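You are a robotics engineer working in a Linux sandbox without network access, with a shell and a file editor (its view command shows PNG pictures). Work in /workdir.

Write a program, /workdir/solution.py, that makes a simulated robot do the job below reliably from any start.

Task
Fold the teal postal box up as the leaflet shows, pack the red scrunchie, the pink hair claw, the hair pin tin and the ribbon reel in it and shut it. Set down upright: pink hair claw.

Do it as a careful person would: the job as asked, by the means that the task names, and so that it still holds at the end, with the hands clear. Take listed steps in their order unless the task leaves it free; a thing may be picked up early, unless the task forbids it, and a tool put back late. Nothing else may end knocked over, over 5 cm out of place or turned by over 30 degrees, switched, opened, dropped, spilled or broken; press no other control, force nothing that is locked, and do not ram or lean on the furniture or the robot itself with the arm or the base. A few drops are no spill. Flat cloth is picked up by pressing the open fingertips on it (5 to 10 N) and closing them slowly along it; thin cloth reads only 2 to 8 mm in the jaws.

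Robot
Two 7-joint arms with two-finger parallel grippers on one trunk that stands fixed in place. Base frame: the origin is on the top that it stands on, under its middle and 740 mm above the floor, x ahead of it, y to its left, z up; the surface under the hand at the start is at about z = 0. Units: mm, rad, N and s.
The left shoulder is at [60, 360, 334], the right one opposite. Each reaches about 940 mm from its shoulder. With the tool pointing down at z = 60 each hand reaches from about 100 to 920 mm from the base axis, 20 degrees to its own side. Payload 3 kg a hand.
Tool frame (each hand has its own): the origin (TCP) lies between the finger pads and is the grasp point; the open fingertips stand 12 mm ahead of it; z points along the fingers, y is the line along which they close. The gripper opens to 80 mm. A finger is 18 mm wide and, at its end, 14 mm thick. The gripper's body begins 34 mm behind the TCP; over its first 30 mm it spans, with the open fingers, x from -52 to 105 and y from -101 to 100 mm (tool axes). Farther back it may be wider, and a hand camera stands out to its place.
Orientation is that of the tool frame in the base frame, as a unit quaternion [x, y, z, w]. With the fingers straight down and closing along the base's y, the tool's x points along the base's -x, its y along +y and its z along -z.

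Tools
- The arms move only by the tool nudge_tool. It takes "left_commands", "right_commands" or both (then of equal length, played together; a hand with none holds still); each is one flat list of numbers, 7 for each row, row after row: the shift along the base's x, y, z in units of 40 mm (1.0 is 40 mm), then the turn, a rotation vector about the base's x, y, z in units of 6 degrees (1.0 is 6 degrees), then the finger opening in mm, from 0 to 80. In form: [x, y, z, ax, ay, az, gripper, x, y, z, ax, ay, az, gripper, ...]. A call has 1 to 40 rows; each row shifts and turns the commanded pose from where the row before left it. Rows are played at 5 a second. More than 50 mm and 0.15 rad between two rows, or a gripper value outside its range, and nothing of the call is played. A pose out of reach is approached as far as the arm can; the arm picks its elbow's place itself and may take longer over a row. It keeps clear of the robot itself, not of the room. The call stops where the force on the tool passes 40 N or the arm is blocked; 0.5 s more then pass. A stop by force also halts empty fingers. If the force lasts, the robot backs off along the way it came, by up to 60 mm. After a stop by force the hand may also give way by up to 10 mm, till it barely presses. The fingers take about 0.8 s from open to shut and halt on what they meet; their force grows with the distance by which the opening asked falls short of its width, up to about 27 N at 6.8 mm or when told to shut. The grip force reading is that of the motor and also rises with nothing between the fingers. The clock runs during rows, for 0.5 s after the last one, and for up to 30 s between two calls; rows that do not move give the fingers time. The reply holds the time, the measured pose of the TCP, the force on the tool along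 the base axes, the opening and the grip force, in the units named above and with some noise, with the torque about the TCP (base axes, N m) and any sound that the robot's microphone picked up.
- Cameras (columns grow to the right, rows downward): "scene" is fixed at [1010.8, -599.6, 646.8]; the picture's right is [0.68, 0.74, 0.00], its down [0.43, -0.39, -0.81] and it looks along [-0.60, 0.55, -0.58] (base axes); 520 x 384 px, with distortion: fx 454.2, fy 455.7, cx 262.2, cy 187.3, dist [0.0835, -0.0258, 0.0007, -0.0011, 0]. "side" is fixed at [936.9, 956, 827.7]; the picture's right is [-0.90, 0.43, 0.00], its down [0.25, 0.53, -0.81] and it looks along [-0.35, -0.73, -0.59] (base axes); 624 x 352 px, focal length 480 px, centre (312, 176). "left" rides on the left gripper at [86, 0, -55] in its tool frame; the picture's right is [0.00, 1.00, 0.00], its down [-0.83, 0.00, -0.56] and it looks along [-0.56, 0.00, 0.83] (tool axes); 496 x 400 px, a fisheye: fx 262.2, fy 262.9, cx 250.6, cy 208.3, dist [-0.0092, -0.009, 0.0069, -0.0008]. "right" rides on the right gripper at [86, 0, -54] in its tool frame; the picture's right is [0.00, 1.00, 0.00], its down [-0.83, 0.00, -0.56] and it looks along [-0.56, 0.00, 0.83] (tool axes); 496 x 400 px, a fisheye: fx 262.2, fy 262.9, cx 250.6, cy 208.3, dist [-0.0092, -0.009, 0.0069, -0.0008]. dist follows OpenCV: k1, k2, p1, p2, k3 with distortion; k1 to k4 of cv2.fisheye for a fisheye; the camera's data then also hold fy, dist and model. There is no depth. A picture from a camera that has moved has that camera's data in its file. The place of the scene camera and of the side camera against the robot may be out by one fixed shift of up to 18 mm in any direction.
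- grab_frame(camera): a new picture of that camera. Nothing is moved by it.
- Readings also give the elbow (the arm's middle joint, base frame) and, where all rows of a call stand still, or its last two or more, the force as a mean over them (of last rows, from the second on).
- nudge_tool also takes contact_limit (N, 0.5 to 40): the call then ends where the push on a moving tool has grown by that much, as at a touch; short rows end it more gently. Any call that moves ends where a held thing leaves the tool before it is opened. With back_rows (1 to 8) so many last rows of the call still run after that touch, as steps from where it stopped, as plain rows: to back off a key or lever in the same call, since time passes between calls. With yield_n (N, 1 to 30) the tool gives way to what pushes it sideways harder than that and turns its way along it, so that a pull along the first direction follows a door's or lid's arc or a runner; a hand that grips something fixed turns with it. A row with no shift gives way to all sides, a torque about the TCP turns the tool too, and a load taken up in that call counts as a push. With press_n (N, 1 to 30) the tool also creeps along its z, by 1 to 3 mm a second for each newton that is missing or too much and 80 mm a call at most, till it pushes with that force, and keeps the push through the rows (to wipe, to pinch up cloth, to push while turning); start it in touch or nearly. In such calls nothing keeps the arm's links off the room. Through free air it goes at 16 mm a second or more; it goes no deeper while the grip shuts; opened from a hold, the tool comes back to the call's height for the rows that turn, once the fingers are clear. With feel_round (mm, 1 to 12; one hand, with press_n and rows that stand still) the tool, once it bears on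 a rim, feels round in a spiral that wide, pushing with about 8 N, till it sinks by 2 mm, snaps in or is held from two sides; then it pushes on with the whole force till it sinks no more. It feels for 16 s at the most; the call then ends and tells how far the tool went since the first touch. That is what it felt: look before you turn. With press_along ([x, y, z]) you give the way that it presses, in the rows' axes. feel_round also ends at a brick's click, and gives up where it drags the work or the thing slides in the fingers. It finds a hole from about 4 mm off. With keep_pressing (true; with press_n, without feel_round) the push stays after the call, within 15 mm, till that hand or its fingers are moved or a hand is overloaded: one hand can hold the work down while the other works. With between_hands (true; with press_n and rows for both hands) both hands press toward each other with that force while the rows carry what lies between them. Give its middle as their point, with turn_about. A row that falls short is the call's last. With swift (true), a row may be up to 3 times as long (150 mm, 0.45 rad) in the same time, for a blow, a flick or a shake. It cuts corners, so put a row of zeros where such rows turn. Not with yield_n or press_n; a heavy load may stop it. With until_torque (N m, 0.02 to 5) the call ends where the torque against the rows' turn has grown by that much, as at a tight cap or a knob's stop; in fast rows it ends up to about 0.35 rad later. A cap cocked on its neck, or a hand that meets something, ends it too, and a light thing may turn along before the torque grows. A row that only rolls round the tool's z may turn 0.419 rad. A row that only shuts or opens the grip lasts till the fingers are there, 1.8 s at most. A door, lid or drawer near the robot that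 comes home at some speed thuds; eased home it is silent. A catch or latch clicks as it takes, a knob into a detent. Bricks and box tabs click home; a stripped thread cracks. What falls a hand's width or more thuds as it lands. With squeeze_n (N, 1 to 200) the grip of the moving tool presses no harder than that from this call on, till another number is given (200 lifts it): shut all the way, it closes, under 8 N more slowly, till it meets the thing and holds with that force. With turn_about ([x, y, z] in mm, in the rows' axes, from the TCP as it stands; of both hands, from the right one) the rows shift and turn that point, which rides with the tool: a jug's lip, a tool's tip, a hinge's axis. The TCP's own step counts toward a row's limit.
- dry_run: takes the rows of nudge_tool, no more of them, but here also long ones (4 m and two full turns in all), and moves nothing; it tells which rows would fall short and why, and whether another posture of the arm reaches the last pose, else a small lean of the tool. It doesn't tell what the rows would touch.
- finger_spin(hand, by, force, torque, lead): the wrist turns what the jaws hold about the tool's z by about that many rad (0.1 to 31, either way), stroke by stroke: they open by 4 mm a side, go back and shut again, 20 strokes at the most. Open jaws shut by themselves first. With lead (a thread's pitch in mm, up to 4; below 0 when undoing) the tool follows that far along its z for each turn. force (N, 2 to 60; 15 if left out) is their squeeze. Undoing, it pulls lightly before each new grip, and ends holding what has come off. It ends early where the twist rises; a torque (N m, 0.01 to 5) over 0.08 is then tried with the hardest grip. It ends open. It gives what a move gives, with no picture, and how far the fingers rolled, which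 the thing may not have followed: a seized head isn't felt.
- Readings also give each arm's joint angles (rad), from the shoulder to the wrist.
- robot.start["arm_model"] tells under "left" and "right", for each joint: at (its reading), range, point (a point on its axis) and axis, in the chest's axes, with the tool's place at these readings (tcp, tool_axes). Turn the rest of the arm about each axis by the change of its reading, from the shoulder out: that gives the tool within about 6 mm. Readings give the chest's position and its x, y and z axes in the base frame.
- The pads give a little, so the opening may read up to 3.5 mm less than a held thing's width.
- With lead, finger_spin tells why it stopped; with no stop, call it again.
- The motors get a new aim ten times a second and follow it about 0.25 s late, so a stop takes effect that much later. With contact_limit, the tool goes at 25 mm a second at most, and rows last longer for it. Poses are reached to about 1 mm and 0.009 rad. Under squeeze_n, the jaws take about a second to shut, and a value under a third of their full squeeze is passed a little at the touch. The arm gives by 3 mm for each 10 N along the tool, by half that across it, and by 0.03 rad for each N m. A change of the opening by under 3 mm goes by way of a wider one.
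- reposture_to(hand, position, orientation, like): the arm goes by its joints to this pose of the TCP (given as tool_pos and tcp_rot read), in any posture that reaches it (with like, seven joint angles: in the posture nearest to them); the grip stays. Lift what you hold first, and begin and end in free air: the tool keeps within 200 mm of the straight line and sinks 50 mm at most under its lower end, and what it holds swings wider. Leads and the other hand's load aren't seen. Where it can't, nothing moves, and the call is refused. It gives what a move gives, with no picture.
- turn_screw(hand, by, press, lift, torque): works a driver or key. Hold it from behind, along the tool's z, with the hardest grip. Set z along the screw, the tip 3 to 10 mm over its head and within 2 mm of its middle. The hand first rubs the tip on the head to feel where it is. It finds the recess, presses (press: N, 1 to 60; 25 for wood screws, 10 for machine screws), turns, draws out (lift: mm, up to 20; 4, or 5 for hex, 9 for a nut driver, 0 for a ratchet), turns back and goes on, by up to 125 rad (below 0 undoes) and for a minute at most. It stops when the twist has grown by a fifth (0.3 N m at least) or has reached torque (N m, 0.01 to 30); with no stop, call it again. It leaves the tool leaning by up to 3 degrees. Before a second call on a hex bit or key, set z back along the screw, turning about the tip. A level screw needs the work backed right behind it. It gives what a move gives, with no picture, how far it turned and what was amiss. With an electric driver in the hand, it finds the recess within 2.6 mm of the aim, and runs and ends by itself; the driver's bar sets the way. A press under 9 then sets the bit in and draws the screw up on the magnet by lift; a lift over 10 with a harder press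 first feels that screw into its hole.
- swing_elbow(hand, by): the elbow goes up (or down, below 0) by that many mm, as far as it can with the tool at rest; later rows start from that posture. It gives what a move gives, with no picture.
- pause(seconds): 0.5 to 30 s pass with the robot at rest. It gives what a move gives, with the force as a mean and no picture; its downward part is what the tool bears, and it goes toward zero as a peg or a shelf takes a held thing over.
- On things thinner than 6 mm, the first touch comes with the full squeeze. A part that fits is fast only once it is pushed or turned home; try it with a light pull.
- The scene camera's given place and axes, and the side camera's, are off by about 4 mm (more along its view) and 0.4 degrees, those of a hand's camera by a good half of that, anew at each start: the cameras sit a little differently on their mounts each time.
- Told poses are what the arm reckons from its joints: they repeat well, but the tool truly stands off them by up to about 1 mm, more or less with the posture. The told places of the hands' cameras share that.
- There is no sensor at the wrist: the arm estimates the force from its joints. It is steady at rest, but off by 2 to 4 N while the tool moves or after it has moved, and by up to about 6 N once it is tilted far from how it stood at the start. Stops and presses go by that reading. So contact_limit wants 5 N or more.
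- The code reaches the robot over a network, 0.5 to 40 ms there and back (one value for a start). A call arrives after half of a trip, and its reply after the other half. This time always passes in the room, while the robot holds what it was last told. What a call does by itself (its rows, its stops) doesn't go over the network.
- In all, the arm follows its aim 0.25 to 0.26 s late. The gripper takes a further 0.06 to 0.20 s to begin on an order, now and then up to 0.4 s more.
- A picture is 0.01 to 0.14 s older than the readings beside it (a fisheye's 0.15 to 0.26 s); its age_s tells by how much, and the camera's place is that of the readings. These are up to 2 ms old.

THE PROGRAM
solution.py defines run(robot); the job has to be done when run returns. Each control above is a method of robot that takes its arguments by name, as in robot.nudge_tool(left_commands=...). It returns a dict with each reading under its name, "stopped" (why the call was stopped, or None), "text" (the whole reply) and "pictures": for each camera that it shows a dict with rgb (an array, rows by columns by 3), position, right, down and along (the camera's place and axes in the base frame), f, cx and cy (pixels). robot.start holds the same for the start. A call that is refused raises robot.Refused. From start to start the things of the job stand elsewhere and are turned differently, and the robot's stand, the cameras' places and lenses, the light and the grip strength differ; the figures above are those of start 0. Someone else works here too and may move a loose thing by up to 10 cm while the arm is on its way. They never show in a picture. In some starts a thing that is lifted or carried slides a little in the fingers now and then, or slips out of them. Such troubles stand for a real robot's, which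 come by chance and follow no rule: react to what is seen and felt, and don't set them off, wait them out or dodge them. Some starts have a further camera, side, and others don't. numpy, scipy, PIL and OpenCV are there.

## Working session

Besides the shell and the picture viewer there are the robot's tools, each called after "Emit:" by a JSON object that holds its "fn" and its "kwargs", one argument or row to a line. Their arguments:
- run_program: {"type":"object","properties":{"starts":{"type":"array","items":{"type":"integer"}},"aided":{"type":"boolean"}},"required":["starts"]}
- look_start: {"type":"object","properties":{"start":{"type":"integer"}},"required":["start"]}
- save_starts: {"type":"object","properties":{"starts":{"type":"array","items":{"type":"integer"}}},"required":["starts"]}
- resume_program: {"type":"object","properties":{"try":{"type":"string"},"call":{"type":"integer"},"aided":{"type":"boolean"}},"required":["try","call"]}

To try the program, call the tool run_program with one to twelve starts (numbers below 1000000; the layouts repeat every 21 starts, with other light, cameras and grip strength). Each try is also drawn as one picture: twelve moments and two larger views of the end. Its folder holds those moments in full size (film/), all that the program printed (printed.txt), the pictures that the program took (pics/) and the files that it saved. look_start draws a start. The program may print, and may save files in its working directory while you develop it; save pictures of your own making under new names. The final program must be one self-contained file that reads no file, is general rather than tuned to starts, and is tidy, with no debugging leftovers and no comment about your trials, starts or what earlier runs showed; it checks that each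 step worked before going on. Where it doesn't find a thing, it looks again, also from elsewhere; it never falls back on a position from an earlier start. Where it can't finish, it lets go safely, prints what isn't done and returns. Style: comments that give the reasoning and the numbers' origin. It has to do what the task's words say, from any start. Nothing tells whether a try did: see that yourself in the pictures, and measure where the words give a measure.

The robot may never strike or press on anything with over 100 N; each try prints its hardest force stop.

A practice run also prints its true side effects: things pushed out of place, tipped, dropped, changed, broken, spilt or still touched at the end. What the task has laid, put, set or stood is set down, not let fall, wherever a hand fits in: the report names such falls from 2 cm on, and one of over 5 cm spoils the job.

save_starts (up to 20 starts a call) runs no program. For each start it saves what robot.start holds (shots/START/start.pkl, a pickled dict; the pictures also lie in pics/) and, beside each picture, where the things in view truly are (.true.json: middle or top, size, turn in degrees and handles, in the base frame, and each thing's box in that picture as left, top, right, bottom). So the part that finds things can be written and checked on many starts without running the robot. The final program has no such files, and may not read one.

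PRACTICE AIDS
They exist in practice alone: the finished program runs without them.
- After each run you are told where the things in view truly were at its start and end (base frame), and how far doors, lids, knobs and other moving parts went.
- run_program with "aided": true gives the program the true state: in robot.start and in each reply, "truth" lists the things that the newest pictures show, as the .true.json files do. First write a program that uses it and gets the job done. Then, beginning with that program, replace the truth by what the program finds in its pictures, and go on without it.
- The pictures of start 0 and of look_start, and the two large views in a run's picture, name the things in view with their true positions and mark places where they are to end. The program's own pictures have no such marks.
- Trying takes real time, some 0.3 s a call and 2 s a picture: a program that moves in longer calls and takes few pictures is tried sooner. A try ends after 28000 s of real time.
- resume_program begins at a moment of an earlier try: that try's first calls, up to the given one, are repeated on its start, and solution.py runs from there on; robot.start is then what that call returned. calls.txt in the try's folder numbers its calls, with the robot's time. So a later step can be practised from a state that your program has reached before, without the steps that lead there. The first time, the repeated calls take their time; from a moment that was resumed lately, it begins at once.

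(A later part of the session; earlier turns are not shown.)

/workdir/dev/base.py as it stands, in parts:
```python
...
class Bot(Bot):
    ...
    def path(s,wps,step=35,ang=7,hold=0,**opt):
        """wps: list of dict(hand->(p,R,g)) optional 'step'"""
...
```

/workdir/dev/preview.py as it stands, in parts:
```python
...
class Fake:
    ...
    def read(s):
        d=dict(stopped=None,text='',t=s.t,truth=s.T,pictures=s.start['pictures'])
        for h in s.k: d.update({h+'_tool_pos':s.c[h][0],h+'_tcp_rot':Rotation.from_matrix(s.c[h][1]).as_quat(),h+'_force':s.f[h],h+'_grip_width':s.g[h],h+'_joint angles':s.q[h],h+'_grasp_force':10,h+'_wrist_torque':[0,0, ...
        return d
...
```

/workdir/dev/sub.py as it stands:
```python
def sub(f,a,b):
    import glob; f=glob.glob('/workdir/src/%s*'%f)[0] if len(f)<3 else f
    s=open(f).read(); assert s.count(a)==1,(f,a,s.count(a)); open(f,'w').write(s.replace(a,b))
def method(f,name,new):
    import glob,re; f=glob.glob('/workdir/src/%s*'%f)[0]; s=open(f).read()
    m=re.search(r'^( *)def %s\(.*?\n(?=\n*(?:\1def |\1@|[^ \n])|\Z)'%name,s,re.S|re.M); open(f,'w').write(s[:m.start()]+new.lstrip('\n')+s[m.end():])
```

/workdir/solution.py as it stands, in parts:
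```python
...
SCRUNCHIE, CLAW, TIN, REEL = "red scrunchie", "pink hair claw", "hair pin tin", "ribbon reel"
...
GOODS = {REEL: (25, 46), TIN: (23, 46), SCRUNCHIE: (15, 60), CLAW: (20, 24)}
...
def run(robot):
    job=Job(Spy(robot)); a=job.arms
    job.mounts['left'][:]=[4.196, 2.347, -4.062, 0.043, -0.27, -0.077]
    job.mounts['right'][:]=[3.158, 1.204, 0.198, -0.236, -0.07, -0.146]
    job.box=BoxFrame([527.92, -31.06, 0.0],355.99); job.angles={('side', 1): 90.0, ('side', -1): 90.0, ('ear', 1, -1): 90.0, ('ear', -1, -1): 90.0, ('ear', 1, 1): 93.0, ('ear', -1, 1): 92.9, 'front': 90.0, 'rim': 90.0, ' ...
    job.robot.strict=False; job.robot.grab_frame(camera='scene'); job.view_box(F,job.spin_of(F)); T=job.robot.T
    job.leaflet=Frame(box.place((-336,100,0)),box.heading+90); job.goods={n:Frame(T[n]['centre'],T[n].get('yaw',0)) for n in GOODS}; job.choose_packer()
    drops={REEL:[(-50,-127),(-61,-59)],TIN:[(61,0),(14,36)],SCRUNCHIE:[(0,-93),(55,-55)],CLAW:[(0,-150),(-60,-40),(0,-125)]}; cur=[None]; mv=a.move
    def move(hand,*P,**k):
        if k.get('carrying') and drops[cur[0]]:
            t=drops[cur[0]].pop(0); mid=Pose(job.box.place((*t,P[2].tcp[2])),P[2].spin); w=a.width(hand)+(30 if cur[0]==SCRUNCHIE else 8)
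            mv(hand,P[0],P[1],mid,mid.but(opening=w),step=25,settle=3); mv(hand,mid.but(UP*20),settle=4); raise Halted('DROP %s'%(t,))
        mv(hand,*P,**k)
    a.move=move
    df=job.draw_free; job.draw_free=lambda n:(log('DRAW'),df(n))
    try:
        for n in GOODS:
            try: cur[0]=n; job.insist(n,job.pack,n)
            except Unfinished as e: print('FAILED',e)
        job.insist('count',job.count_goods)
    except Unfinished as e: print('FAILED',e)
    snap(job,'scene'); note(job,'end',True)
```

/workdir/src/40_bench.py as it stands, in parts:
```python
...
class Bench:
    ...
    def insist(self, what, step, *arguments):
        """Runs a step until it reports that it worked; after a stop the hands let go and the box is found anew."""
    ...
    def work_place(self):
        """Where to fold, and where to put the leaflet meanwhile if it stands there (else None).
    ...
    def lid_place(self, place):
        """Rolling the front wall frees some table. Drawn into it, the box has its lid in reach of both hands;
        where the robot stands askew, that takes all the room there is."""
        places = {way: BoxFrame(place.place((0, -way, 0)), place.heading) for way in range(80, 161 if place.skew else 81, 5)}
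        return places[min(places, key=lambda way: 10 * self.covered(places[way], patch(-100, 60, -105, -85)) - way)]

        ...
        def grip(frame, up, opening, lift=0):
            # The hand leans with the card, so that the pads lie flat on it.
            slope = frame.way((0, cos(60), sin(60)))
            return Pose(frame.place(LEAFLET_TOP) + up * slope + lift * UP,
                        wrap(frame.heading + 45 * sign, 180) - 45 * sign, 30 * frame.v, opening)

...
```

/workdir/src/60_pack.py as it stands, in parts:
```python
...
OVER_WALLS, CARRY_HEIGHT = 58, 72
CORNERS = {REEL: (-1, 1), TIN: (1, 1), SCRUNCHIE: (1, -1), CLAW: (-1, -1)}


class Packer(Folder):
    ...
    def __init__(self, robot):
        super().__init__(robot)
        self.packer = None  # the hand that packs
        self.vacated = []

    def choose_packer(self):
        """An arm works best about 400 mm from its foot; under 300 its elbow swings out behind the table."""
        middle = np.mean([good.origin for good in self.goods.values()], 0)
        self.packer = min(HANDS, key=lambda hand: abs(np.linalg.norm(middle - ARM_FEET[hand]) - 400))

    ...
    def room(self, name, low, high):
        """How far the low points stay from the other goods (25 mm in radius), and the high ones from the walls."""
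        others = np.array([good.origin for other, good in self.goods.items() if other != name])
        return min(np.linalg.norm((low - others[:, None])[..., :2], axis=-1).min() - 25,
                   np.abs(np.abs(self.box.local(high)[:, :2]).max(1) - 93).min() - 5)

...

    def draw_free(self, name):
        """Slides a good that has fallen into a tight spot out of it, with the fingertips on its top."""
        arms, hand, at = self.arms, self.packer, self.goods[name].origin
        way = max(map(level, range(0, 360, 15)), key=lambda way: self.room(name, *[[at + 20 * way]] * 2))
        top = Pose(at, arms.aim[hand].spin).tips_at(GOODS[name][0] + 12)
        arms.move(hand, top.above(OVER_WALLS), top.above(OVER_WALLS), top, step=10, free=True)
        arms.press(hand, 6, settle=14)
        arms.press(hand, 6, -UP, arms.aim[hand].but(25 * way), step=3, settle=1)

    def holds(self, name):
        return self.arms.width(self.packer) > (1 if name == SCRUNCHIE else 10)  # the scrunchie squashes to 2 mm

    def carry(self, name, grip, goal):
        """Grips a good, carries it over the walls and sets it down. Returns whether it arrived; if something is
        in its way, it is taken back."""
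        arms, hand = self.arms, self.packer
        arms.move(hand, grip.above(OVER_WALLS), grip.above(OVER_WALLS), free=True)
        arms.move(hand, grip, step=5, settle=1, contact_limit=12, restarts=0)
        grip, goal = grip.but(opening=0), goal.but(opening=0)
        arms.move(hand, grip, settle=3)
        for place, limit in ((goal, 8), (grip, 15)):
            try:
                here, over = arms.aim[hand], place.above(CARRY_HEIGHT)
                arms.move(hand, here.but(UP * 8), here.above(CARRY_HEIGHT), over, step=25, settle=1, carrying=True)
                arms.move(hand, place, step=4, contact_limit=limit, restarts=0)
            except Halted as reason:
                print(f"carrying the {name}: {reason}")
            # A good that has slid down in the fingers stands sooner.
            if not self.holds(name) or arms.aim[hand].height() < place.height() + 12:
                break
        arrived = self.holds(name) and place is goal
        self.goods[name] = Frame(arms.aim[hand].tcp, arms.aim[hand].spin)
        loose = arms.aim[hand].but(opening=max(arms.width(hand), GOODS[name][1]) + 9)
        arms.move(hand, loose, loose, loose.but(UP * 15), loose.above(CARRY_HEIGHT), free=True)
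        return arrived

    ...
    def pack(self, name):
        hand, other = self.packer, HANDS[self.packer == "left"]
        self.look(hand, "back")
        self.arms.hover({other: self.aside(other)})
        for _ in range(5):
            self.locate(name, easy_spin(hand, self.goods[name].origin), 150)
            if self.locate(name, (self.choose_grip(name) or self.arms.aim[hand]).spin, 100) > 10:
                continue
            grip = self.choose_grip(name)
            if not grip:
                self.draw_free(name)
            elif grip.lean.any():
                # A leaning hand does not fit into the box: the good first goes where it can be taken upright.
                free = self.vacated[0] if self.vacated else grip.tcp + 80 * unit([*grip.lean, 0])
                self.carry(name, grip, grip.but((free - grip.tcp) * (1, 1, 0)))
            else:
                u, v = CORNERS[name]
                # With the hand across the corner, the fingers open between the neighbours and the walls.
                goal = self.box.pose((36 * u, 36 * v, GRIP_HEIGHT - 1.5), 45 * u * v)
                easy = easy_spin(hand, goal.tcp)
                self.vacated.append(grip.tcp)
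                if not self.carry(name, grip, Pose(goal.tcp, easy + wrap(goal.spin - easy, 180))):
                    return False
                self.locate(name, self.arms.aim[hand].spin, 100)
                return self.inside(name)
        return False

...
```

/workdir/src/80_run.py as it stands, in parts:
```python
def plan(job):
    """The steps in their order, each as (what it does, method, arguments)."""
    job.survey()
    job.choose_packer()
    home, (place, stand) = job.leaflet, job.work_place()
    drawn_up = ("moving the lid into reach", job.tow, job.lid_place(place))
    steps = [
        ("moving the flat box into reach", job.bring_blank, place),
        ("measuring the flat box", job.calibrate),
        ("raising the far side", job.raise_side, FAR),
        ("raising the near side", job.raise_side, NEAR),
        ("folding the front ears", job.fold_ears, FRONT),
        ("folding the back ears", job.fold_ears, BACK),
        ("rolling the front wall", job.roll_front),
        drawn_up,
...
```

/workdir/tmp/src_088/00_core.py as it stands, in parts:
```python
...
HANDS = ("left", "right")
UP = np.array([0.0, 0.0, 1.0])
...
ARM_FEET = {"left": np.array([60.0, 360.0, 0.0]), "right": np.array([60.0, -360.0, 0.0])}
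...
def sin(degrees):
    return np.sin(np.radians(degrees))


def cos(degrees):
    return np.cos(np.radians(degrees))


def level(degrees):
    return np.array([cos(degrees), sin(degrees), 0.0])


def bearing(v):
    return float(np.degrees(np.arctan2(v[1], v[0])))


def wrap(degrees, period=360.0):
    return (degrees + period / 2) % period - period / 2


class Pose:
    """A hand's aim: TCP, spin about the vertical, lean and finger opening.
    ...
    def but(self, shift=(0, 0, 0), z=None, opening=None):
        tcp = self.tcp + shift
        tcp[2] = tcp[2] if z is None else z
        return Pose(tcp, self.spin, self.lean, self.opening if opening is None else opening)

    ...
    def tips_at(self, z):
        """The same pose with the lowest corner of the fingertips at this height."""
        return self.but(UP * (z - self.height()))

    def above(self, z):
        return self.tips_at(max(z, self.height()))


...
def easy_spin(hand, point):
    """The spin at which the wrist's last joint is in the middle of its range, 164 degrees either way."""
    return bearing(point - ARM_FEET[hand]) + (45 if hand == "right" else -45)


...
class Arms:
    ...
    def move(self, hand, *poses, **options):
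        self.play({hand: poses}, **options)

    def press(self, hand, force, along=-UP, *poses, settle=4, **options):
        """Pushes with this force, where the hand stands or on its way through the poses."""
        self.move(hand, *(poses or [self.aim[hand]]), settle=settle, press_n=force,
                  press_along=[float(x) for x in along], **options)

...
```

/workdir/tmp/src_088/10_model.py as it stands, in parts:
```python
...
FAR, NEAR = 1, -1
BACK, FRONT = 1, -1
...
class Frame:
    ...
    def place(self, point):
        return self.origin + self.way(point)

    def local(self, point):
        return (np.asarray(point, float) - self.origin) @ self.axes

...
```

Emit:
{"fn": "resume_program", "kwargs": {
  "try": "088_start13",
  "call": 335,
  "aided": true
}}

```text
start 13: the program ran to its end; ended at 1654 s after 693 calls; force stops 3, the hardest at 40 N; side effects: none; picture: runs/091_start13/film.png
truly, at the start (base frame, mm): teal postal box middle [537.0, 45.0, 2.0], turned -7.0 degrees; red scrunchie middle [489.0, -246.0, 14.0], its own corners [[508.0, -266.0, 14.0], [511.0, -230.0, 13.0], [468.0, -225.0, 13.0], [463.0, -259.0, 14.0]], 69% lying open; teal postal box inside top [537.0, 46.0, 3.0], turned -7.0 degrees; pink hair claw middle [476.0, -327.0, 19.0], turned 81.0 degrees; hair pin tin middle [387.0, -313.0, 14.0], turned 81.0 degrees; ribbon reel middle [400.0, -232.0, 15.0], turned 81.0 degrees; teal postal box right front ear middle [636.0, -92.0, 2.0], turned to -0.0 degrees (shut 90.0, open 0.0); teal postal box right side middle [652.0, 30.0, 2.0], turned to -0.0 degrees (shut 90.0, open 0.0); teal postal box front wall middle [521.0, -76.0, 2.0], turned to -0.0 degrees (shut 90.0, open 0.0); teal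 postal box wall top middle [517.0, -103.0, 2.0], turned to -0.0 degrees (shut 90.0, open 0.0); teal postal box inner wall middle [514.0, -130.0, 2.0], turned to 0.0 degrees (shut 90.0, open 0.0); order tray middle [438.0, -280.0, 6.0], turned 81.0 degrees; teal postal box left front ear middle [406.0, -62.0, 2.0], turned to -0.0 degrees (shut 90.0, open 0.0); teal postal box left side middle [421.0, 60.0, 2.0], turned to 0.0 degrees (shut 90.0, open 0.0); teal postal box right back ear middle [667.0, 149.0, 2.0], turned to 0.0 degrees (shut 90.0, open 0.0); teal postal box back wall middle [552.0, 165.0, 2.0], turned to -0.0 degrees (shut 90.0, open 0.0)
truly, at the end (base frame, mm): teal postal box middle [635.0, 60.0, 2.0], turned 1.0 degrees; red scrunchie middle [670.0, 24.0, 14.0], its own corners [[666.0, 51.0, 14.0], [697.0, 32.0, 14.0], [675.0, -6.0, 14.0], [645.0, 11.0, 14.0]], 71% lying open; teal postal box inside top [635.0, 62.0, 3.0], turned 1.0 degrees; pink hair claw middle [629.0, -94.0, 15.0], turned 54.0 degrees; hair pin tin middle [701.0, 95.0, 13.0], turned 100.0 degrees; ribbon reel middle [584.0, 3.0, 14.0], turned -156.0 degrees; teal postal box lid flap middle [631.0, 318.0, 174.0], turned to 78.7 degrees (shut 90.0, open 0.0); teal postal box left lid wing middle [546.0, 250.0, 110.0], turned to 94.5 degrees (shut 90.0, open 0.0); teal postal box right lid wing middle [718.0, 253.0, 110.0], turned to 91.3 degrees (shut 90.0, open 0.0); teal postal box lid middle [632.0, 263.0, 93.0], turned to 8.5 degrees (shut 90.0, open 0.0); teal postal box wall top middle [636.0, -33.0, 51.0], turned to 89.9 degrees (shut 90.0, open 0.0); teal postal box right back ear middle [697.0, 153.0, 26.0], turned to 93.2 degrees (shut 90.0, open 0.0); teal postal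 box left back ear middle [570.0, 150.0, 26.0], turned to 93.9 degrees (shut 90.0, open 0.0); teal postal box left side middle [544.0, 59.0, 26.0], turned to 90.9 degrees (shut 90.0, open 0.0); teal postal box right side middle [726.0, 61.0, 26.0], turned to 90.0 degrees (shut 90.0, open 0.0); teal postal box back wall middle [633.0, 177.0, 16.0], turned to 35.4 degrees (shut 90.0, open 0.0)
truly, parts that move: teal postal box right front ear turns from 90 (shut) to 0 (open) degrees: -0 at the start, -0 to 89.6 on the way, 89.6 at the end; teal postal box right side turns from 90 (shut) to 0 (open) degrees: -0 at the start, -0 to 90.2 on the way, 90 at the end; teal postal box front wall turns from 90 (shut) to 0 (open) degrees: -0 at the start, -0 to 89.4 on the way, 89.4 at the end; teal postal box wall top turns from 90 (shut) to 0 (open) degrees: -0 at the start, -0 to 89.9 on the way, 89.9 at the end; teal postal box inner wall turns from 90 (shut) to 0 (open) degrees: 0 at the start, 0 to 90.1 on the way, 89.3 at the end; teal postal box left front ear turns from 90 (shut) to 0 (open) degrees: -0 at the start, -0 to 89.6 on the way, 89.6 at the end; teal postal box left side turns from 90 (shut) to 0 (open) degrees: 0 at the start, 0 to 91 on the way, 90.9 at the end; teal postal box right back ear turns from 90 (shut) to 0 (open) degrees: 0 at the start, 0 to 93.6 on the way, 93.2 at the end
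fter the stop); the commanded pose is now the measured one
FAILED ribbon reel did not work
carrying the hair pin tin: DROP (61, 0)
carrying the hair pin tin: DROP (14, 36)
carrying the hair pin tin: stopped in row 16 (right hand): the force on the tool changed by as much as was asked; the commanded pose now lies on the row's line, as far along as the tool got
carrying the red scrunchie: DROP (0, -93)
carrying the red scrunchie: DROP (55, -55)
carrying the pink hair claw: DROP (0, -150)
carrying the pink hair claw: DROP (-60, -40)
pink hair claw: stopped in row 8 (right hand): the force on the tool changed by as much as was asked; the commanded pose now lies on the row's line, as far along as the tool got
carrying the pink hair claw: DROP (0, -125)
carrying the pink hair claw: stopped in row 12 (right hand): the force on the tool changed by as much as was asked; the commanded pose now lies on the row's line, as far along as the tool got
carrying the pink hair claw: stopped in row 11 (right hand): the force on the tool changed by as much as was asked; the commanded pose now lies on the row's line, as far along as the tool got
carrying the pink hair claw: stopped in row 11 (right hand): the force on the tool changed by as much as was asked; the commanded pose now lies on the row's line, as far along as the tool got
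carrying the pink hair claw: stopped in row 11 (right hand): the force on the tool changed by as much as was asked; the commanded pose now lies on the row's line, as far along as the tool got
FAILED pink hair claw did not work
packing the hair pin tin again: the arm can: row 2 (row 2: the arm is stretched; short by 17.0 mm and 0.0 rad)
packing the hair pin tin again: the arm can: row 2 (row 2: the arm is stretched; short by 17.0 mm and 0.0 rad)
packing the hair pin tin again: the arm can: row 2 (row 2: the arm is stretched; short by 19.0 mm and 0.0 rad)
packing the hair pin tin again: the arm can: row 2 (row 2: the arm is stretched; short by 22.0 mm and 0.0 rad)
packing the hair pin tin again: the arm can: row 2 (row 2: the arm is stretched; short by 23.0 mm and 0.0 rad)
packing the hair pin tin again: the arm can: row 2 (row 2: the arm is stretched; short by 23.0 mm and 0.0 rad)
packing the hair pin tin again: the arm can: row 2 (row 2: the arm is stretched; short by 22.0 mm and 0.0 rad)
packing the hair pin tin again: the arm can: row 2 (row 2: the arm is stretched; short by 20.0 mm and 0.0 rad)
FAILED packing the hair pin tin again did not work
```

```bash
cd /workdir && cut -c1-130 runs/091*/log.txt | grep -v "look:pack"
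```

```text
#9 t724 ribbon reel [-116.4 -209.3] moved 4 err [-3.5  0.5] z 15.0 tilt 0 
#13 t726 ribbon reel [-116.3 -207.8] moved 2 err [-3.3  2. ] z 15.0 tilt 0 
PRINT carrying the ribbon reel: DROP (-50, -127)
#26 t749 ribbon reel [ -51.7 -129.5] moved 3 err [-2.5 -1.7] z 11.0 tilt 0 
#30 t751 ribbon reel [ -52.8 -129.3] moved 1 err [-3.5 -1.4] z 11.0 tilt 0 
PRINT carrying the ribbon reel: DROP (-61, -59)
#43 t773 ribbon reel [-62.5 -57.8] moved 2 err [-3.2 -2.2] z 14.0 tilt 0 
#46 t774 ribbon reel [-63.5 -57.4] moved 1 err [-4.2 -1.7] z 14.0 tilt 0 
DRAW
#52 t784 ribbon reel [-53.4 -52.2] moved 11 err [-3.7 -2.2] z 14.0 tilt 0 
#55 t786 ribbon reel [-52.7 -51. ] moved 1 err [-2.9 -1.1] z 14.0 tilt 0 
DRAW
#61 t796 ribbon reel [-45.1 -41.4] moved 12 err [-3.7 -1.1] z 14.0 tilt 0 
#64 t797 ribbon reel [-44.5 -42.4] moved 1 err [-3.2 -2.1] z 14.0 tilt 0 
DRAW
#70 t808 ribbon reel [-36.  -35.8] moved 11 err [-3.2 -1.1] z 14.0 tilt 0 
#77 t813 ribbon reel [-34.2 -35.6] moved 2 err [-1.4 -1. ] z 14.0 tilt 0 
  STOP 80 stopped in row 4 (right hand): the force on the tool changed by as much as was asked; the commanded pose now lies on the
PRINT ribbon reel: stopped in row 4 (right hand): the force on the tool changed by as much as was asked; the commanded pose now li
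#84 t822 look:insist 0.85 box 550 -14 -3.1 err -0.7 -2.3 0.0  
#91 t834 ribbon reel [-61.8 -55.1] moved 5 err [-1.8 -2.1] z 14.0 tilt 0 
#94 t836 ribbon reel [-63.3 -54.4] moved 2 err [-3.3 -1.4] z 14.0 tilt 0 
DRAW
#100 t846 ribbon reel [-53.8 -49.4] moved 11 err [-2.5 -1.9] z 14.0 tilt 0 
#103 t847 ribbon reel [-55.4 -48.7] moved 2 err [-4.  -1.1] z 14.0 tilt 0 
DRAW
  STOP 106 stopped in row 8 (right hand): the force on the tool passed its limit at 40 N 
PRINT ribbon reel: stopped in row 8 (right hand): the force on the tool passed its limit at 40 N (the readings are from after the 
#110 t861 look:insist 0.89 box 563 -6 -2.1 err -0.2 -1.9 0.0  
#117 t872 ribbon reel [-60.8 -56.4] moved 6 err [-3.  -1.9] z 14.0 tilt 0 
#120 t874 ribbon reel [-61.5 -57.2] moved 1 err [-3.8 -2.6] z 14.0 tilt 0 
DRAW
#126 t884 ribbon reel [-52.7 -51.6] moved 10 err [-3.8 -2.4] z 14.0 tilt 0 
#129 t885 ribbon reel [-53.9 -50.5] moved 2 err [-4.9 -1.3] z 14.0 tilt 0 
DRAW
#135 t896 ribbon reel [-45.8 -46.4] moved 9 err [-3.6 -1.5] z 14.0 tilt 0 
#138 t897 ribbon reel [-46.3 -46.4] moved 0 err [-4.1 -1.5] z 14.0 tilt 0 
DRAW
#144 t907 ribbon reel [-35.7 -36.5] moved 15 err [-3.1 -2. ] z 14.0 tilt 0 
#151 t912 ribbon reel [-33.9 -36.1] moved 2 err [-1.3 -1.7] z 14.0 tilt 0 
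  STOP 154 stopped in row 4 (right hand): the force on the tool changed by as much as was asked; the commanded pose now lies on th
PRINT ribbon reel: stopped in row 4 (right hand): the force on the tool changed by as much as was asked; the commanded pose now li
#158 t922 look:insist 0.84 box 584 10 -1.8 err -1.0 -1.9 -0.2  
#165 t934 ribbon reel [-59.5 -54.3] moved 6 err [-3.2 -1.3] z 14.0 tilt 0 
#168 t935 ribbon reel [-60.5 -54.3] moved 1 err [-4.2 -1.3] z 14.0 tilt 0 
DRAW
#174 t945 ribbon reel [-54.1 -50.7] moved 7 err [-3.7 -1.8] z 14.0 tilt 0 
#177 t947 ribbon reel [-53.6 -50.6] moved 0 err [-3.2 -1.8] z 14.0 tilt 0 
DRAW
#183 t957 ribbon reel [-45.9 -42.4] moved 11 err [-3.2 -0.8] z 14.0 tilt 0 
#186 t958 ribbon reel [-47.  -42.8] moved 1 err [-4.3 -1.2] z 14.0 tilt 0 
DRAW
  STOP 189 stopped in row 7 (right hand): the force on the tool passed its limit at 40 N 
PRINT ribbon reel: stopped in row 7 (right hand): the force on the tool passed its limit at 40 N (the readings are from after the 
#193 t972 look:insist 0.90 box 599 23 -0.7 err -0.3 -2.0 -0.1  
#200 t984 ribbon reel [-58.  -55.4] moved 4 err [-2.1 -2. ] z 14.0 tilt 0 
#203 t985 ribbon reel [-59.8 -54.2] moved 2 err [-3.9 -0.8] z 14.0 tilt 0 
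DRAW
#209 t995 ribbon reel [-50.1 -48.8] moved 11 err [-4.1 -1.5] z 14.0 tilt 0 
#212 t996 ribbon reel [-49.6 -48.8] moved 0 err [-3.6 -1.5] z 14.0 tilt 0 
DRAW
#218 t1006 ribbon reel [-43.2 -42.3] moved 9 err [-4.1 -1. ] z 14.0 tilt 0 
#221 t1008 ribbon reel [-42.8 -42.6] moved 1 err [-3.7 -1.4] z 14.0 tilt 0 
DRAW
#227 t1018 ribbon reel [-34.3 -34.7] moved 12 err [-3.1 -1.5] z 14.0 tilt 0 
#234 t1023 ribbon reel [-33.  -32.6] moved 2 err [-1.9  0.5] z 14.0 tilt 0 
  STOP 237 stopped in row 4 (right hand): the force on the tool changed by as much as was asked; the commanded pose now lies on th
PRINT ribbon reel: stopped in row 4 (right hand): the force on the tool changed by as much as was asked; the commanded pose now li
#241 t1032 look:insist 0.87 box 624 41 1.3 err 0.3 -1.2 0.3  
#248 t1043 ribbon reel [-58.8 -53.8] moved 5 err [-2.9 -1.5] z 14.0 tilt 0 
#251 t1045 ribbon reel [-59.7 -52.5] moved 1 err [-3.8 -0.3] z 14.0 tilt 0 
DRAW
  STOP 254 stopped in row 9 (right hand): the force on the tool passed its limit at 40 N 
PRINT ribbon reel: stopped in row 9 (right hand): the force on the tool passed its limit at 40 N (the readings are from after the 
PRINT FAILED ribbon reel did not work
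#262 t1066 hair pin tin [-251.6 -349.8] moved 3 err [-2.5  1.4] z 14.0 tilt 0 
#266 t1068 hair pin tin [-251. -350.] moved 1 err [-1.9  1.2] z 14.0 tilt 0 
PRINT carrying the hair pin tin: DROP (61, 0)
#279 t1092 hair pin tin [57.  -0.8] moved 3 err [-2.  -0.6] z 13.0 tilt 0 
#283 t1095 hair pin tin [59.8  0.3] moved 3 err [0.7 0.6] z 13.0 tilt 0 
PRINT carrying the hair pin tin: DROP (14, 36)
#296 t1117 hair pin tin [11.3 36.8] moved 3 err [-1.4 -0.2] z 13.0 tilt 0 
#300 t1118 hair pin tin [11.2 37. ] moved 0 err [-1.6 -0.1] z 13.0 tilt 0 
  STOP 306 stopped in row 16 (right hand): the force on the tool changed by as much as was asked; the commanded pose now lies on t
PRINT carrying the hair pin tin: stopped in row 16 (right hand): the force on the tool changed by as much as was asked; the comman
#310 t1134 hair pin tin [34.7 37.4] moved 2 err [-1.1  1. ] z 13.0 tilt 0 
#316 t1144 red scrunchie [-149.2 -285.5] moved 2 err [-0.5  1. ] z 14.0 tilt None 
#320 t1145 red scrunchie [-149.6 -285.3] moved 0 err [-0.9  1.2] z 14.0 tilt None 
PRINT carrying the red scrunchie: DROP (0, -93)
#333 t1170 red scrunchie [  -5.8 -144.5] moved 52 err [-2.  -0.2] z 11.0 tilt None 
#337 t1171 red scrunchie [  -6.  -144.3] moved 0 err [-2.2  0. ] z 11.0 tilt None 
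PRINT carrying the red scrunchie: DROP (55, -55)
#350 t1195 red scrunchie [ 55.6 -56.3] moved 2 err [-1.6  0.6] z 14.0 tilt None 
#353 t1196 red scrunchie [ 55.1 -55.4] moved 1 err [-2.1  1.4] z 14.0 tilt None 
DRAW
#359 t1206 red scrunchie [ 39.8 -39.1] moved 22 err [-1.8  0.4] z 14.0 tilt None 
#362 t1208 red scrunchie [ 39.2 -38.7] moved 1 err [-2.4  0.8] z 14.0 tilt None 
DRAW
#368 t1218 red scrunchie [ 16.3 -36.6] moved 23 err [-1.3  1.4] z 14.0 tilt None 
#372 t1220 red scrunchie [ 15.7 -37.3] moved 1 err [-1.9  0.7] z 14.0 tilt None 
#382 t1238 red scrunchie [ 32.9 -35.3] moved 3 err [-2.8  0.1] z 14.0 tilt None 
#388 t1248 pink hair claw [-160.6 -366.1] moved 2 err [-0.9  1.2] z 19.0 tilt 0 2
#392 t1250 pink hair claw [-142.4 -318.1] moved 51 err [-3.6 -5.4] z 19.0 tilt 0 -0
#395 t1252 pink hair claw [-139.6 -311.4] moved 7 err [-1.   1.4] z 19.0 tilt 0 2
#399 t1254 pink hair claw [-140.6 -311.9] moved 1 err [-2.   0.9] z 19.0 tilt 0 3
PRINT carrying the pink hair claw: DROP (0, -150)
#412 t1276 pink hair claw [  -1.4 -149.6] moved 2 err [-1.6 -0.4] z 15.0 tilt 0 6
#416 t1278 pink hair claw [  -1.8 -149.2] moved 1 err [-2.  0.] z 15.0 tilt 0 3
PRINT carrying the pink hair claw: DROP (-60, -40)
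#429 t1298 pink hair claw [-74.6  -7.7] moved 34 err [-3.   3.7] z 29.0 tilt 34 17
#432 t1300 pink hair claw [-72.8  -7.5] moved 2 err [-1.2  4. ] z 29.0 tilt 34 12
DRAW
#438 t1310 pink hair claw [-61.6  -5.9] moved 11 err [-0.1  0.8] z 27.0 tilt 33 2
#441 t1311 pink hair claw [-62.6  -5.6] moved 1 err [-1.1  1. ] z 27.0 tilt 33 1
DRAW
#447 t1321 pink hair claw [-60.5  -2.8] moved 4 err [-1.   0.9] z 27.0 tilt 32 2
#450 t1322 pink hair claw [-59.6  -2.7] moved 1 err [-0.1  1. ] z 27.0 tilt 32 2
DRAW
#456 t1332 pink hair claw [-53.2   1.4] moved 8 err [0.2 0.3] z 27.0 tilt 31 2
#459 t1334 pink hair claw [-54.1   1.7] moved 1 err [-0.8  0.6] z 27.0 tilt 31 1
DRAW
#465 t1344 pink hair claw [-43.8   9.4] moved 13 err [0.4 0.5] z 27.0 tilt 30 2
#469 t1347 pink hair claw [-38.9   8.5] moved 5 err [ 5.3 -0.3] z 27.0 tilt 30 8
  STOP 472 stopped in row 8 (right hand): the force on the tool changed by as much as was asked; the commanded pose now lies on th
PRINT pink hair claw: stopped in row 8 (right hand): the force on the tool changed by as much as was asked; the commanded pose now
#476 t1359 look:insist 0.85 box 633 56 0.8 err -0.8 -2.1 -0.1  
#483 t1370 pink hair claw [-60.3  -5.7] moved 16 err [-1.7 -0.1] z 27.0 tilt 30 4
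#486 t1371 pink hair claw [-58.3  -4.3] moved 2 err [0.3 1.3] z 27.0 tilt 30 1
DRAW
#492 t1381 pink hair claw [-58.8  -7.1] moved 3 err [-2.2  1.4] z 18.0 tilt 0 -1
#495 t1383 pink hair claw [-59.1  -6.5] moved 1 err [-2.5  2. ] z 18.0 tilt 0 -3
DRAW
#501 t1393 pink hair claw [-34.5  -3. ] moved 25 err [-1.9 -0.1] z 18.0 tilt 0 3
#505 t1395 pink hair claw [-34.5  -3.8] moved 1 err [-2.  -0.8] z 18.0 tilt 0 2
PRINT carrying the pink hair claw: DROP (0, -125)
#518 t1417 pink hair claw [  -2.7 -131.5] moved 4 err [-2.6 -0.8] z 15.0 tilt 0 4
#521 t1418 pink hair claw [  -3.2 -131.2] moved 1 err [-3.1 -0.5] z 15.0 tilt 0 8
DRAW
#527 t1428 pink hair claw [  -0.3 -155.1] moved 24 err [-0.8 -0.3] z 15.0 tilt 0 3
#531 t1430 pink hair claw [  -1.  -154.6] moved 1 err [-1.6  0.2] z 15.0 tilt 0 3
  STOP 537 stopped in row 12 (right hand): the force on the tool changed by as much as was asked; the commanded pose now lies on t
PRINT carrying the pink hair claw: stopped in row 12 (right hand): the force on the tool changed by as much as was asked; the comm
#546 t1458 pink hair claw [  -3.7 -155.9] moved 2 err [-1.7 -1.9] z 15.0 tilt 0 6
#550 t1459 pink hair claw [  -4.  -154.5] moved 1 err [-2.  -0.5] z 15.0 tilt 0 2
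  STOP 556 stopped in row 11 (right hand): the force on the tool changed by as much as was asked; the commanded pose now lies on t
PRINT carrying the pink hair claw: stopped in row 11 (right hand): the force on the tool changed by as much as was asked; the comm
#565 t1487 pink hair claw [  -5.8 -154.3] moved 3 err [-2.  -0.8] z 15.0 tilt 0 4
#569 t1488 pink hair claw [  -6.  -153.5] moved 1 err [-2.2  0. ] z 15.0 tilt 0 2
  STOP 575 stopped in row 11 (right hand): the force on the tool changed by as much as was asked; the commanded pose now lies on t
PRINT carrying the pink hair claw: stopped in row 11 (right hand): the force on the tool changed by as much as was asked; the comm
#584 t1516 pink hair claw [  -7.9 -153.8] moved 2 err [-2.  -0.9] z 15.0 tilt 0 4
#588 t1517 pink hair claw [  -8.2 -153.3] moved 1 err [-2.3 -0.4] z 15.0 tilt 0 2
  STOP 594 stopped in row 11 (right hand): the force on the tool changed by as much as was asked; the commanded pose now lies on t
PRINT carrying the pink hair claw: stopped in row 11 (right hand): the force on the tool changed by as much as was asked; the comm
PRINT FAILED pink hair claw did not work
#599 t1539 look:count_goods 0.91 box 634 58 1.2 err -0.2 -1.5 0.4 back 36/35 
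  TXT 603 right hand would fall short: row 4 (row 4: the arm is stretched; short by 12.0 mm and 0.035 rad; no clear posture reache
  TXT 604 right hand would fall short: row 3, 4 (row 3: the arm is stretched; short by 21.0 mm and 0.122 rad; no clear posture rea
  TXT 606 right hand out of reach, approached as far as the arm can: row 2 (row 2: the arm is stretched; short by 17.0 mm and 0.0 
PRINT packing the hair pin tin again: the arm can: row 2 (row 2: the arm is stretched; short by 17.0 mm and 0.0 rad)
#610 t1550 look:insist 0.90 box 635 58 1.1 err 0.5 -1.5 0.3  
  TXT 615 right hand would fall short: row 4 (row 4: the arm is stretched; short by 18.0 mm and 0.07 rad; no clear posture reaches
  TXT 616 right hand would fall short: row 3, 4 (row 3: the arm is stretched; short by 21.0 mm and 0.122 rad; no clear posture rea
  TXT 618 right hand out of reach, approached as far as the arm can: row 2 (row 2: the arm is stretched; short by 17.0 mm and 0.0 
PRINT packing the hair pin tin again: the arm can: row 2 (row 2: the arm is stretched; short by 17.0 mm and 0.0 rad)
#622 t1566 look:insist 0.88 box 635 58 1.0 err 0.6 -1.6 0.2  
  TXT 627 right hand would fall short: row 4 (row 4: the arm is stretched; short by 8.0 mm and 0.017 rad; no clear posture reaches
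  TXT 628 right hand would fall short: row 3, 4 (row 3: the arm is stretched; short by 20.0 mm and 0.122 rad; no clear posture rea
  TXT 630 right hand out of reach, approached as far as the arm can: row 2 (row 2: the arm is stretched; short by 19.0 mm and 0.0 
PRINT packing the hair pin tin again: the arm can: row 2 (row 2: the arm is stretched; short by 19.0 mm and 0.0 rad)
#634 t1581 look:insist 0.88 box 635 58 1.0 err 0.5 -1.6 0.2  
  TXT 639 right hand would fall short: row 4 (row 4: the arm is stretched; short by 12.0 mm and 0.035 rad; no clear posture reache
  TXT 640 right hand would fall short: row 2, 3, 4 (row 2: the arm is stretched; short by 4.0 mm and 0.017 rad; no clear posture r
  TXT 642 right hand out of reach, approached as far as the arm can: row 2 (row 2: the arm is stretched; short by 22.0 mm and 0.0 
PRINT packing the hair pin tin again: the arm can: row 2 (row 2: the arm is stretched; short by 22.0 mm and 0.0 rad)
#646 t1596 look:insist 0.88 box 635 59 1.0 err 0.2 -1.2 0.2  
  TXT 651 right hand would fall short: row 4 (row 4: the arm is stretched; short by 19.0 mm and 0.07 rad; no clear posture reaches
  TXT 652 right hand would fall short: row 3, 4 (row 3: the arm is stretched; short by 21.0 mm and 0.122 rad; no clear posture rea
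  TXT 654 right hand out of reach, approached as far as the arm can: row 2 (row 2: the arm is stretched; short by 23.0 mm and 0.0 
PRINT packing the hair pin tin again: the arm can: row 2 (row 2: the arm is stretched; short by 23.0 mm and 0.0 rad)
#658 t1611 look:insist 0.88 box 635 59 1.0 err 0.6 -1.4 0.2  
  TXT 663 right hand would fall short: row 4 (row 4: the arm is stretched; short by 12.0 mm and 0.035 rad; no clear posture reache
  TXT 664 right hand would fall short: row 2, 3, 4 (row 2: the arm is stretched; short by 5.0 mm and 0.017 rad; no clear posture r
  TXT 666 right hand out of reach, approached as far as the arm can: row 2 (row 2: the arm is stretched; short by 23.0 mm and 0.0 
PRINT packing the hair pin tin again: the arm can: row 2 (row 2: the arm is stretched; short by 23.0 mm and 0.0 rad)
#670 t1626 look:insist 0.88 box 635 58 1.0 err 0.4 -1.5 0.2  
  TXT 675 right hand would fall short: row 4 (row 4: the arm is stretched; short by 12.0 mm and 0.035 rad; no clear posture reache
  TXT 676 right hand would fall short: row 3, 4 (row 3: the arm is stretched; short by 21.0 mm and 0.122 rad; no clear posture rea
  TXT 678 right hand out of reach, approached as far as the arm can: row 2 (row 2: the arm is stretched; short by 22.0 mm and 0.0 
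PRINT packing the hair pin tin again: the arm can: row 2 (row 2: the arm is stretched; short by 22.0 mm and 0.0 rad)
#682 t1641 look:insist 0.89 box 635 59 1.0 err 0.7 -1.5 0.3  
  TXT 687 right hand would fall short: row 4 (row 4: the arm is stretched; short by 12.0 mm and 0.035 rad; no clear posture reache
  TXT 688 right hand would fall short: row 3, 4 (row 3: the arm is stretched; short by 21.0 mm and 0.122 rad; no clear posture rea
  TXT 690 right hand out of reach, approached as far as the arm can: row 2 (row 2: the arm is stretched; short by 20.0 mm and 0.0 
PRINT packing the hair pin tin again: the arm can: row 2 (row 2: the arm is stretched; short by 20.0 mm and 0.0 rad)
PRINT FAILED packing the hair pin tin again did not work
#693 t1654 end box 635 60 0.8 LS91 RS90 LFE90 RFE90 LBE94 RBE93 FW89 WT90 IW89 BW35 LID8 LW94 RW91 FL79 |F -1 38 299.2 f -2 -1 -0 
```

```bash
cd /workdir && python3 - <<'E'
import sys; sys.path.insert(0,'dev')
from sub import *
method('60','draw_free','''
    def draw_free(self, name):
        """Slides a good that has fallen into a corner out of it. The lower fingertip presses on its top and takes it
        along as the fingers open; the other stays by the wall and keeps the box from following."""
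        arms, hand, at = self.arms, self.packer, self.goods[name].origin
        way = max((level(self.box.heading + angle) for angle in range(0, 360, 90)),
                  key=lambda way: self.room(name, [at + 20 * way], [at + 20 * way]))
        easy = easy_spin(hand, at)
        top = Pose(at + 4 * way, easy + wrap(bearing(way) + 90 - easy, 180), 7 * way).tips_at(GOODS[name][0] + 12)
        arms.move(hand, top.above(OVER_WALLS), top.above(OVER_WALLS), top, step=10, free=True)
        arms.press(hand, 8, settle=12)
        on, across = arms.aim[hand], way * cos(7) - UP * sin(7)
        arms.press(hand, 8, -UP, *[on.but(across * opening / 2, opening=opening) for opening in range(4, 45, 4)])
''')
sub('60','''            if not grip:
                self.draw_free(name)
            elif grip.lean.any():''','''            if not grip:
                self.draw_free(name)
                break
            if grip.lean.any():''')
sub('60','CORNERS = {REEL: (-1, 1), TIN: (1, 1), SCRUNCHIE: (1, -1), CLAW: (-1, -1)}\n','')
sub('60','''        self.vacated = []
''','''        self.corners, self.vacated = {}, []
''')
method('60','choose_packer','''
    def plan_packing(self, box):
        """An arm works best about 400 mm from its foot; under 300 its elbow swings out behind the table. The corners
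        farthest from the tray are filled first, so that no good is carried over another."""
        tray = np.mean([good.origin for good in self.goods.values()], 0)
        self.packer = min(HANDS, key=lambda hand: abs(np.linalg.norm(tray - ARM_FEET[hand]) - 400))
        corners = [(u, v, 0) for u in (NEAR, FAR) for v in (FRONT, BACK)]
        self.corners = dict(zip(GOODS, sorted(corners, key=lambda corner: box.local(tray) @ corner)))
''')
sub('80','''    job.choose_packer()
    home, (place, stand) = job.leaflet, job.work_place()
''','''    home, (place, stand) = job.leaflet, job.work_place()
    job.plan_packing(job.lid_place(place))
''')
sub('60',"u, v = CORNERS[name]","u, v, _ = self.corners[name]")
sub('60','''                here, over = arms.aim[hand], place.above(CARRY_HEIGHT)
                arms.move(hand, here.but(UP * 8), here.above(CARRY_HEIGHT), over, step=25, settle=1, carrying=True)
''','''                arms.move(hand, *self.route(arms.aim[hand], place), step=25, settle=1, carrying=True)
''')
sub('60','''    def holds(self, name):''','''    def route(self, start, goal):
        """The way up and over to a place. It enters the box across the middle of a wall: in a corner, the fingers
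        could not get round a good that had slipped."""
        poses = [start.but(UP * 8), start.above(CARRY_HEIGHT), goal.above(CARRY_HEIGHT)]
        outside, inside = np.abs(self.box.local([start.tcp, goal.tcp])[:, :2])
        if outside.max() > 130 > inside.max():
            gate, axis = self.box.local(poses[-1].tcp) * (0.4, 0.4, 1), outside.argmax()
            gate[axis] = np.copysign(130, self.box.local(start.tcp)[axis])
            poses.insert(2, Pose(self.box.place(gate), goal.spin))
        return poses

    def holds(self, name):''')
s=open('tmp/b2').read()
s=s.replace("{REEL:[(-50,-127),(-61,-59)],TIN:[(61,0),(14,36)],SCRUNCHIE:[(0,-93),(55,-55)],CLAW:[(0,-150),(-60,-40),(0,-125)]}","{REEL:[(-61,-59)],TIN:[(61,-59)],SCRUNCHIE:[],CLAW:[(0,-100),(0,-86)]}").replace("job.choose_packer()","job.plan_packing(box)").replace('P[2]','P[-1]')
s=s.replace("        job.insist('count',job.count_goods)\n","")
open('tmp/b2','w').write(s)
E
sh dev/mk < tmp/b2
```

```text
(no output)
```

Emit:
{"fn": "resume_program", "kwargs": {
  "try": "088_start13",
  "call": 335,
  "aided": true
}}

```text
start 13: the program ran to its end; ended at 1090 s after 249 calls; force stops 1, the hardest at 40 N; side effects: none; picture: runs/092_start13/film.png
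truly, at the start (base frame, mm): teal postal box middle [537.0, 45.0, 2.0], turned -7.0 degrees; red scrunchie middle [489.0, -246.0, 14.0], its own corners [[508.0, -266.0, 14.0], [511.0, -230.0, 13.0], [468.0, -225.0, 13.0], [463.0, -259.0, 14.0]], 69% lying open; teal postal box inside top [537.0, 46.0, 3.0], turned -7.0 degrees; pink hair claw middle [476.0, -327.0, 19.0], turned 81.0 degrees; hair pin tin middle [387.0, -313.0, 14.0], turned 81.0 degrees; ribbon reel middle [400.0, -232.0, 15.0], turned 81.0 degrees; teal postal box right front ear middle [636.0, -92.0, 2.0], turned to -0.0 degrees (shut 90.0, open 0.0); teal postal box right side middle [652.0, 30.0, 2.0], turned to -0.0 degrees (shut 90.0, open 0.0); teal postal box front wall middle [521.0, -76.0, 2.0], turned to -0.0 degrees (shut 90.0, open 0.0); teal postal box wall top middle [517.0, -103.0, 2.0], turned to -0.0 degrees (shut 90.0, open 0.0); teal postal box inner wall middle [514.0, -130.0, 2.0], turned to 0.0 degrees (shut 90.0, open 0.0); order tray middle [438.0, -280.0, 6.0], turned 81.0 degrees; teal postal box left front ear middle [406.0, -62.0, 2.0], turned to -0.0 degrees (shut 90.0, open 0.0); teal postal box left side middle [421.0, 60.0, 2.0], turned to 0.0 degrees (shut 90.0, open 0.0); teal postal box right back ear middle [667.0, 149.0, 2.0], turned to 0.0 degrees (shut 90.0, open 0.0); teal postal box back wall middle [552.0, 165.0, 2.0], turned to -0.0 degrees (shut 90.0, open 0.0)
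truly, at the end (base frame, mm): teal postal box middle [564.0, -13.0, 2.0], turned -2.0 degrees; red scrunchie middle [599.0, -54.0, 12.0], its own corners [[623.0, -39.0, 13.0], [588.0, -28.0, 13.0], [574.0, -69.0, 12.0], [606.0, -81.0, 12.0]], 72% lying open; teal postal box inside top [564.0, -12.0, 3.0], turned -2.0 degrees; pink hair claw middle [526.0, -49.0, 18.0], turned -137.0 degrees; hair pin tin middle [529.0, 21.0, 13.0], turned -171.0 degrees; ribbon reel middle [604.0, 20.0, 14.0], turned -21.0 degrees; teal postal box wall top middle [561.0, -107.0, 51.0], turned to 89.1 degrees (shut 90.0, open 0.0); teal postal box inner wall middle [561.0, -103.0, 27.0], turned to 90.1 degrees (shut 90.0, open 0.0); teal postal box left side middle [473.0, -10.0, 26.0], turned to 90.6 degrees (shut 90.0, open 0.0); teal postal box front wall middle [561.0, -110.0, 26.0], turned to 89.4 degrees (shut 90.0, open 0.0); teal postal box right side middle [655.0, -17.0, 26.0], turned to 90.1 degrees (shut 90.0, open 0.0); teal postal box left back ear middle [503.0, 80.0, 26.0], turned to 94.0 degrees (shut 90.0, open 0.0); teal postal box right back ear middle [631.0, 76.0, 26.0], turned to 93.3 degrees (shut 90.0, open 0.0); teal postal box back wall middle [568.0, 103.0, 16.0], turned to 37.3 degrees (shut 90.0, open 0.0); teal postal box lid middle [571.0, 185.0, 97.0], turned to 8.9 degrees (shut 90.0, open 0.0); teal postal box left lid wing middle [485.0, 177.0, 113.0], turned to 94.6 degrees (shut 90.0, open 0.0)
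truly, parts that move: teal postal box right front ear turns from 90 (shut) to 0 (open) degrees: -0 at the start, -0 to 89.6 on the way, 89.6 at the end; teal postal box right side turns from 90 (shut) to 0 (open) degrees: -0 at the start, -0 to 90.2 on the way, 90.1 at the end; teal postal box front wall turns from 90 (shut) to 0 (open) degrees: -0 at the start, -0 to 89.4 on the way, 89.4 at the end; teal postal box wall top turns from 90 (shut) to 0 (open) degrees: -0 at the start, -0 to 89.1 on the way, 89.1 at the end; teal postal box inner wall turns from 90 (shut) to 0 (open) degrees: 0 at the start, 0 to 90.1 on the way, 90.1 at the end; teal postal box left front ear turns from 90 (shut) to 0 (open) degrees: -0 at the start, -0 to -0 on the way, -0 at the end; teal postal box left side turns from 90 (shut) to 0 (open) degrees: 0 at the start, 0 to 90.7 on the way, 90.6 at the end; teal postal box right back ear turns from 90 (shut) to 0 (open) degrees: 0 at the start, 0 to 93.6 on the way, 93.3 at the end
carrying the ribbon reel: DROP (-61, -59)
ribbon reel: stopped in row 5 (right hand): the force on the tool passed its limit at 40 N (the readings are from after the stop); the commanded pose is now the measured one
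carrying the hair pin tin: DROP (61, -59)
carrying the pink hair claw: DROP (0, -100)
carrying the pink hair claw: DROP (0, -86)
carrying the pink hair claw: stopped in row 15 (right hand): the force on the tool changed by as much as was asked; the commanded pose now lies on the row's line, as far along as the tool got
carrying the pink hair claw: stopped in row 16 (right hand): the force on the tool changed by as much as was asked; the commanded pose now lies on the row's line, as far along as the tool got
```

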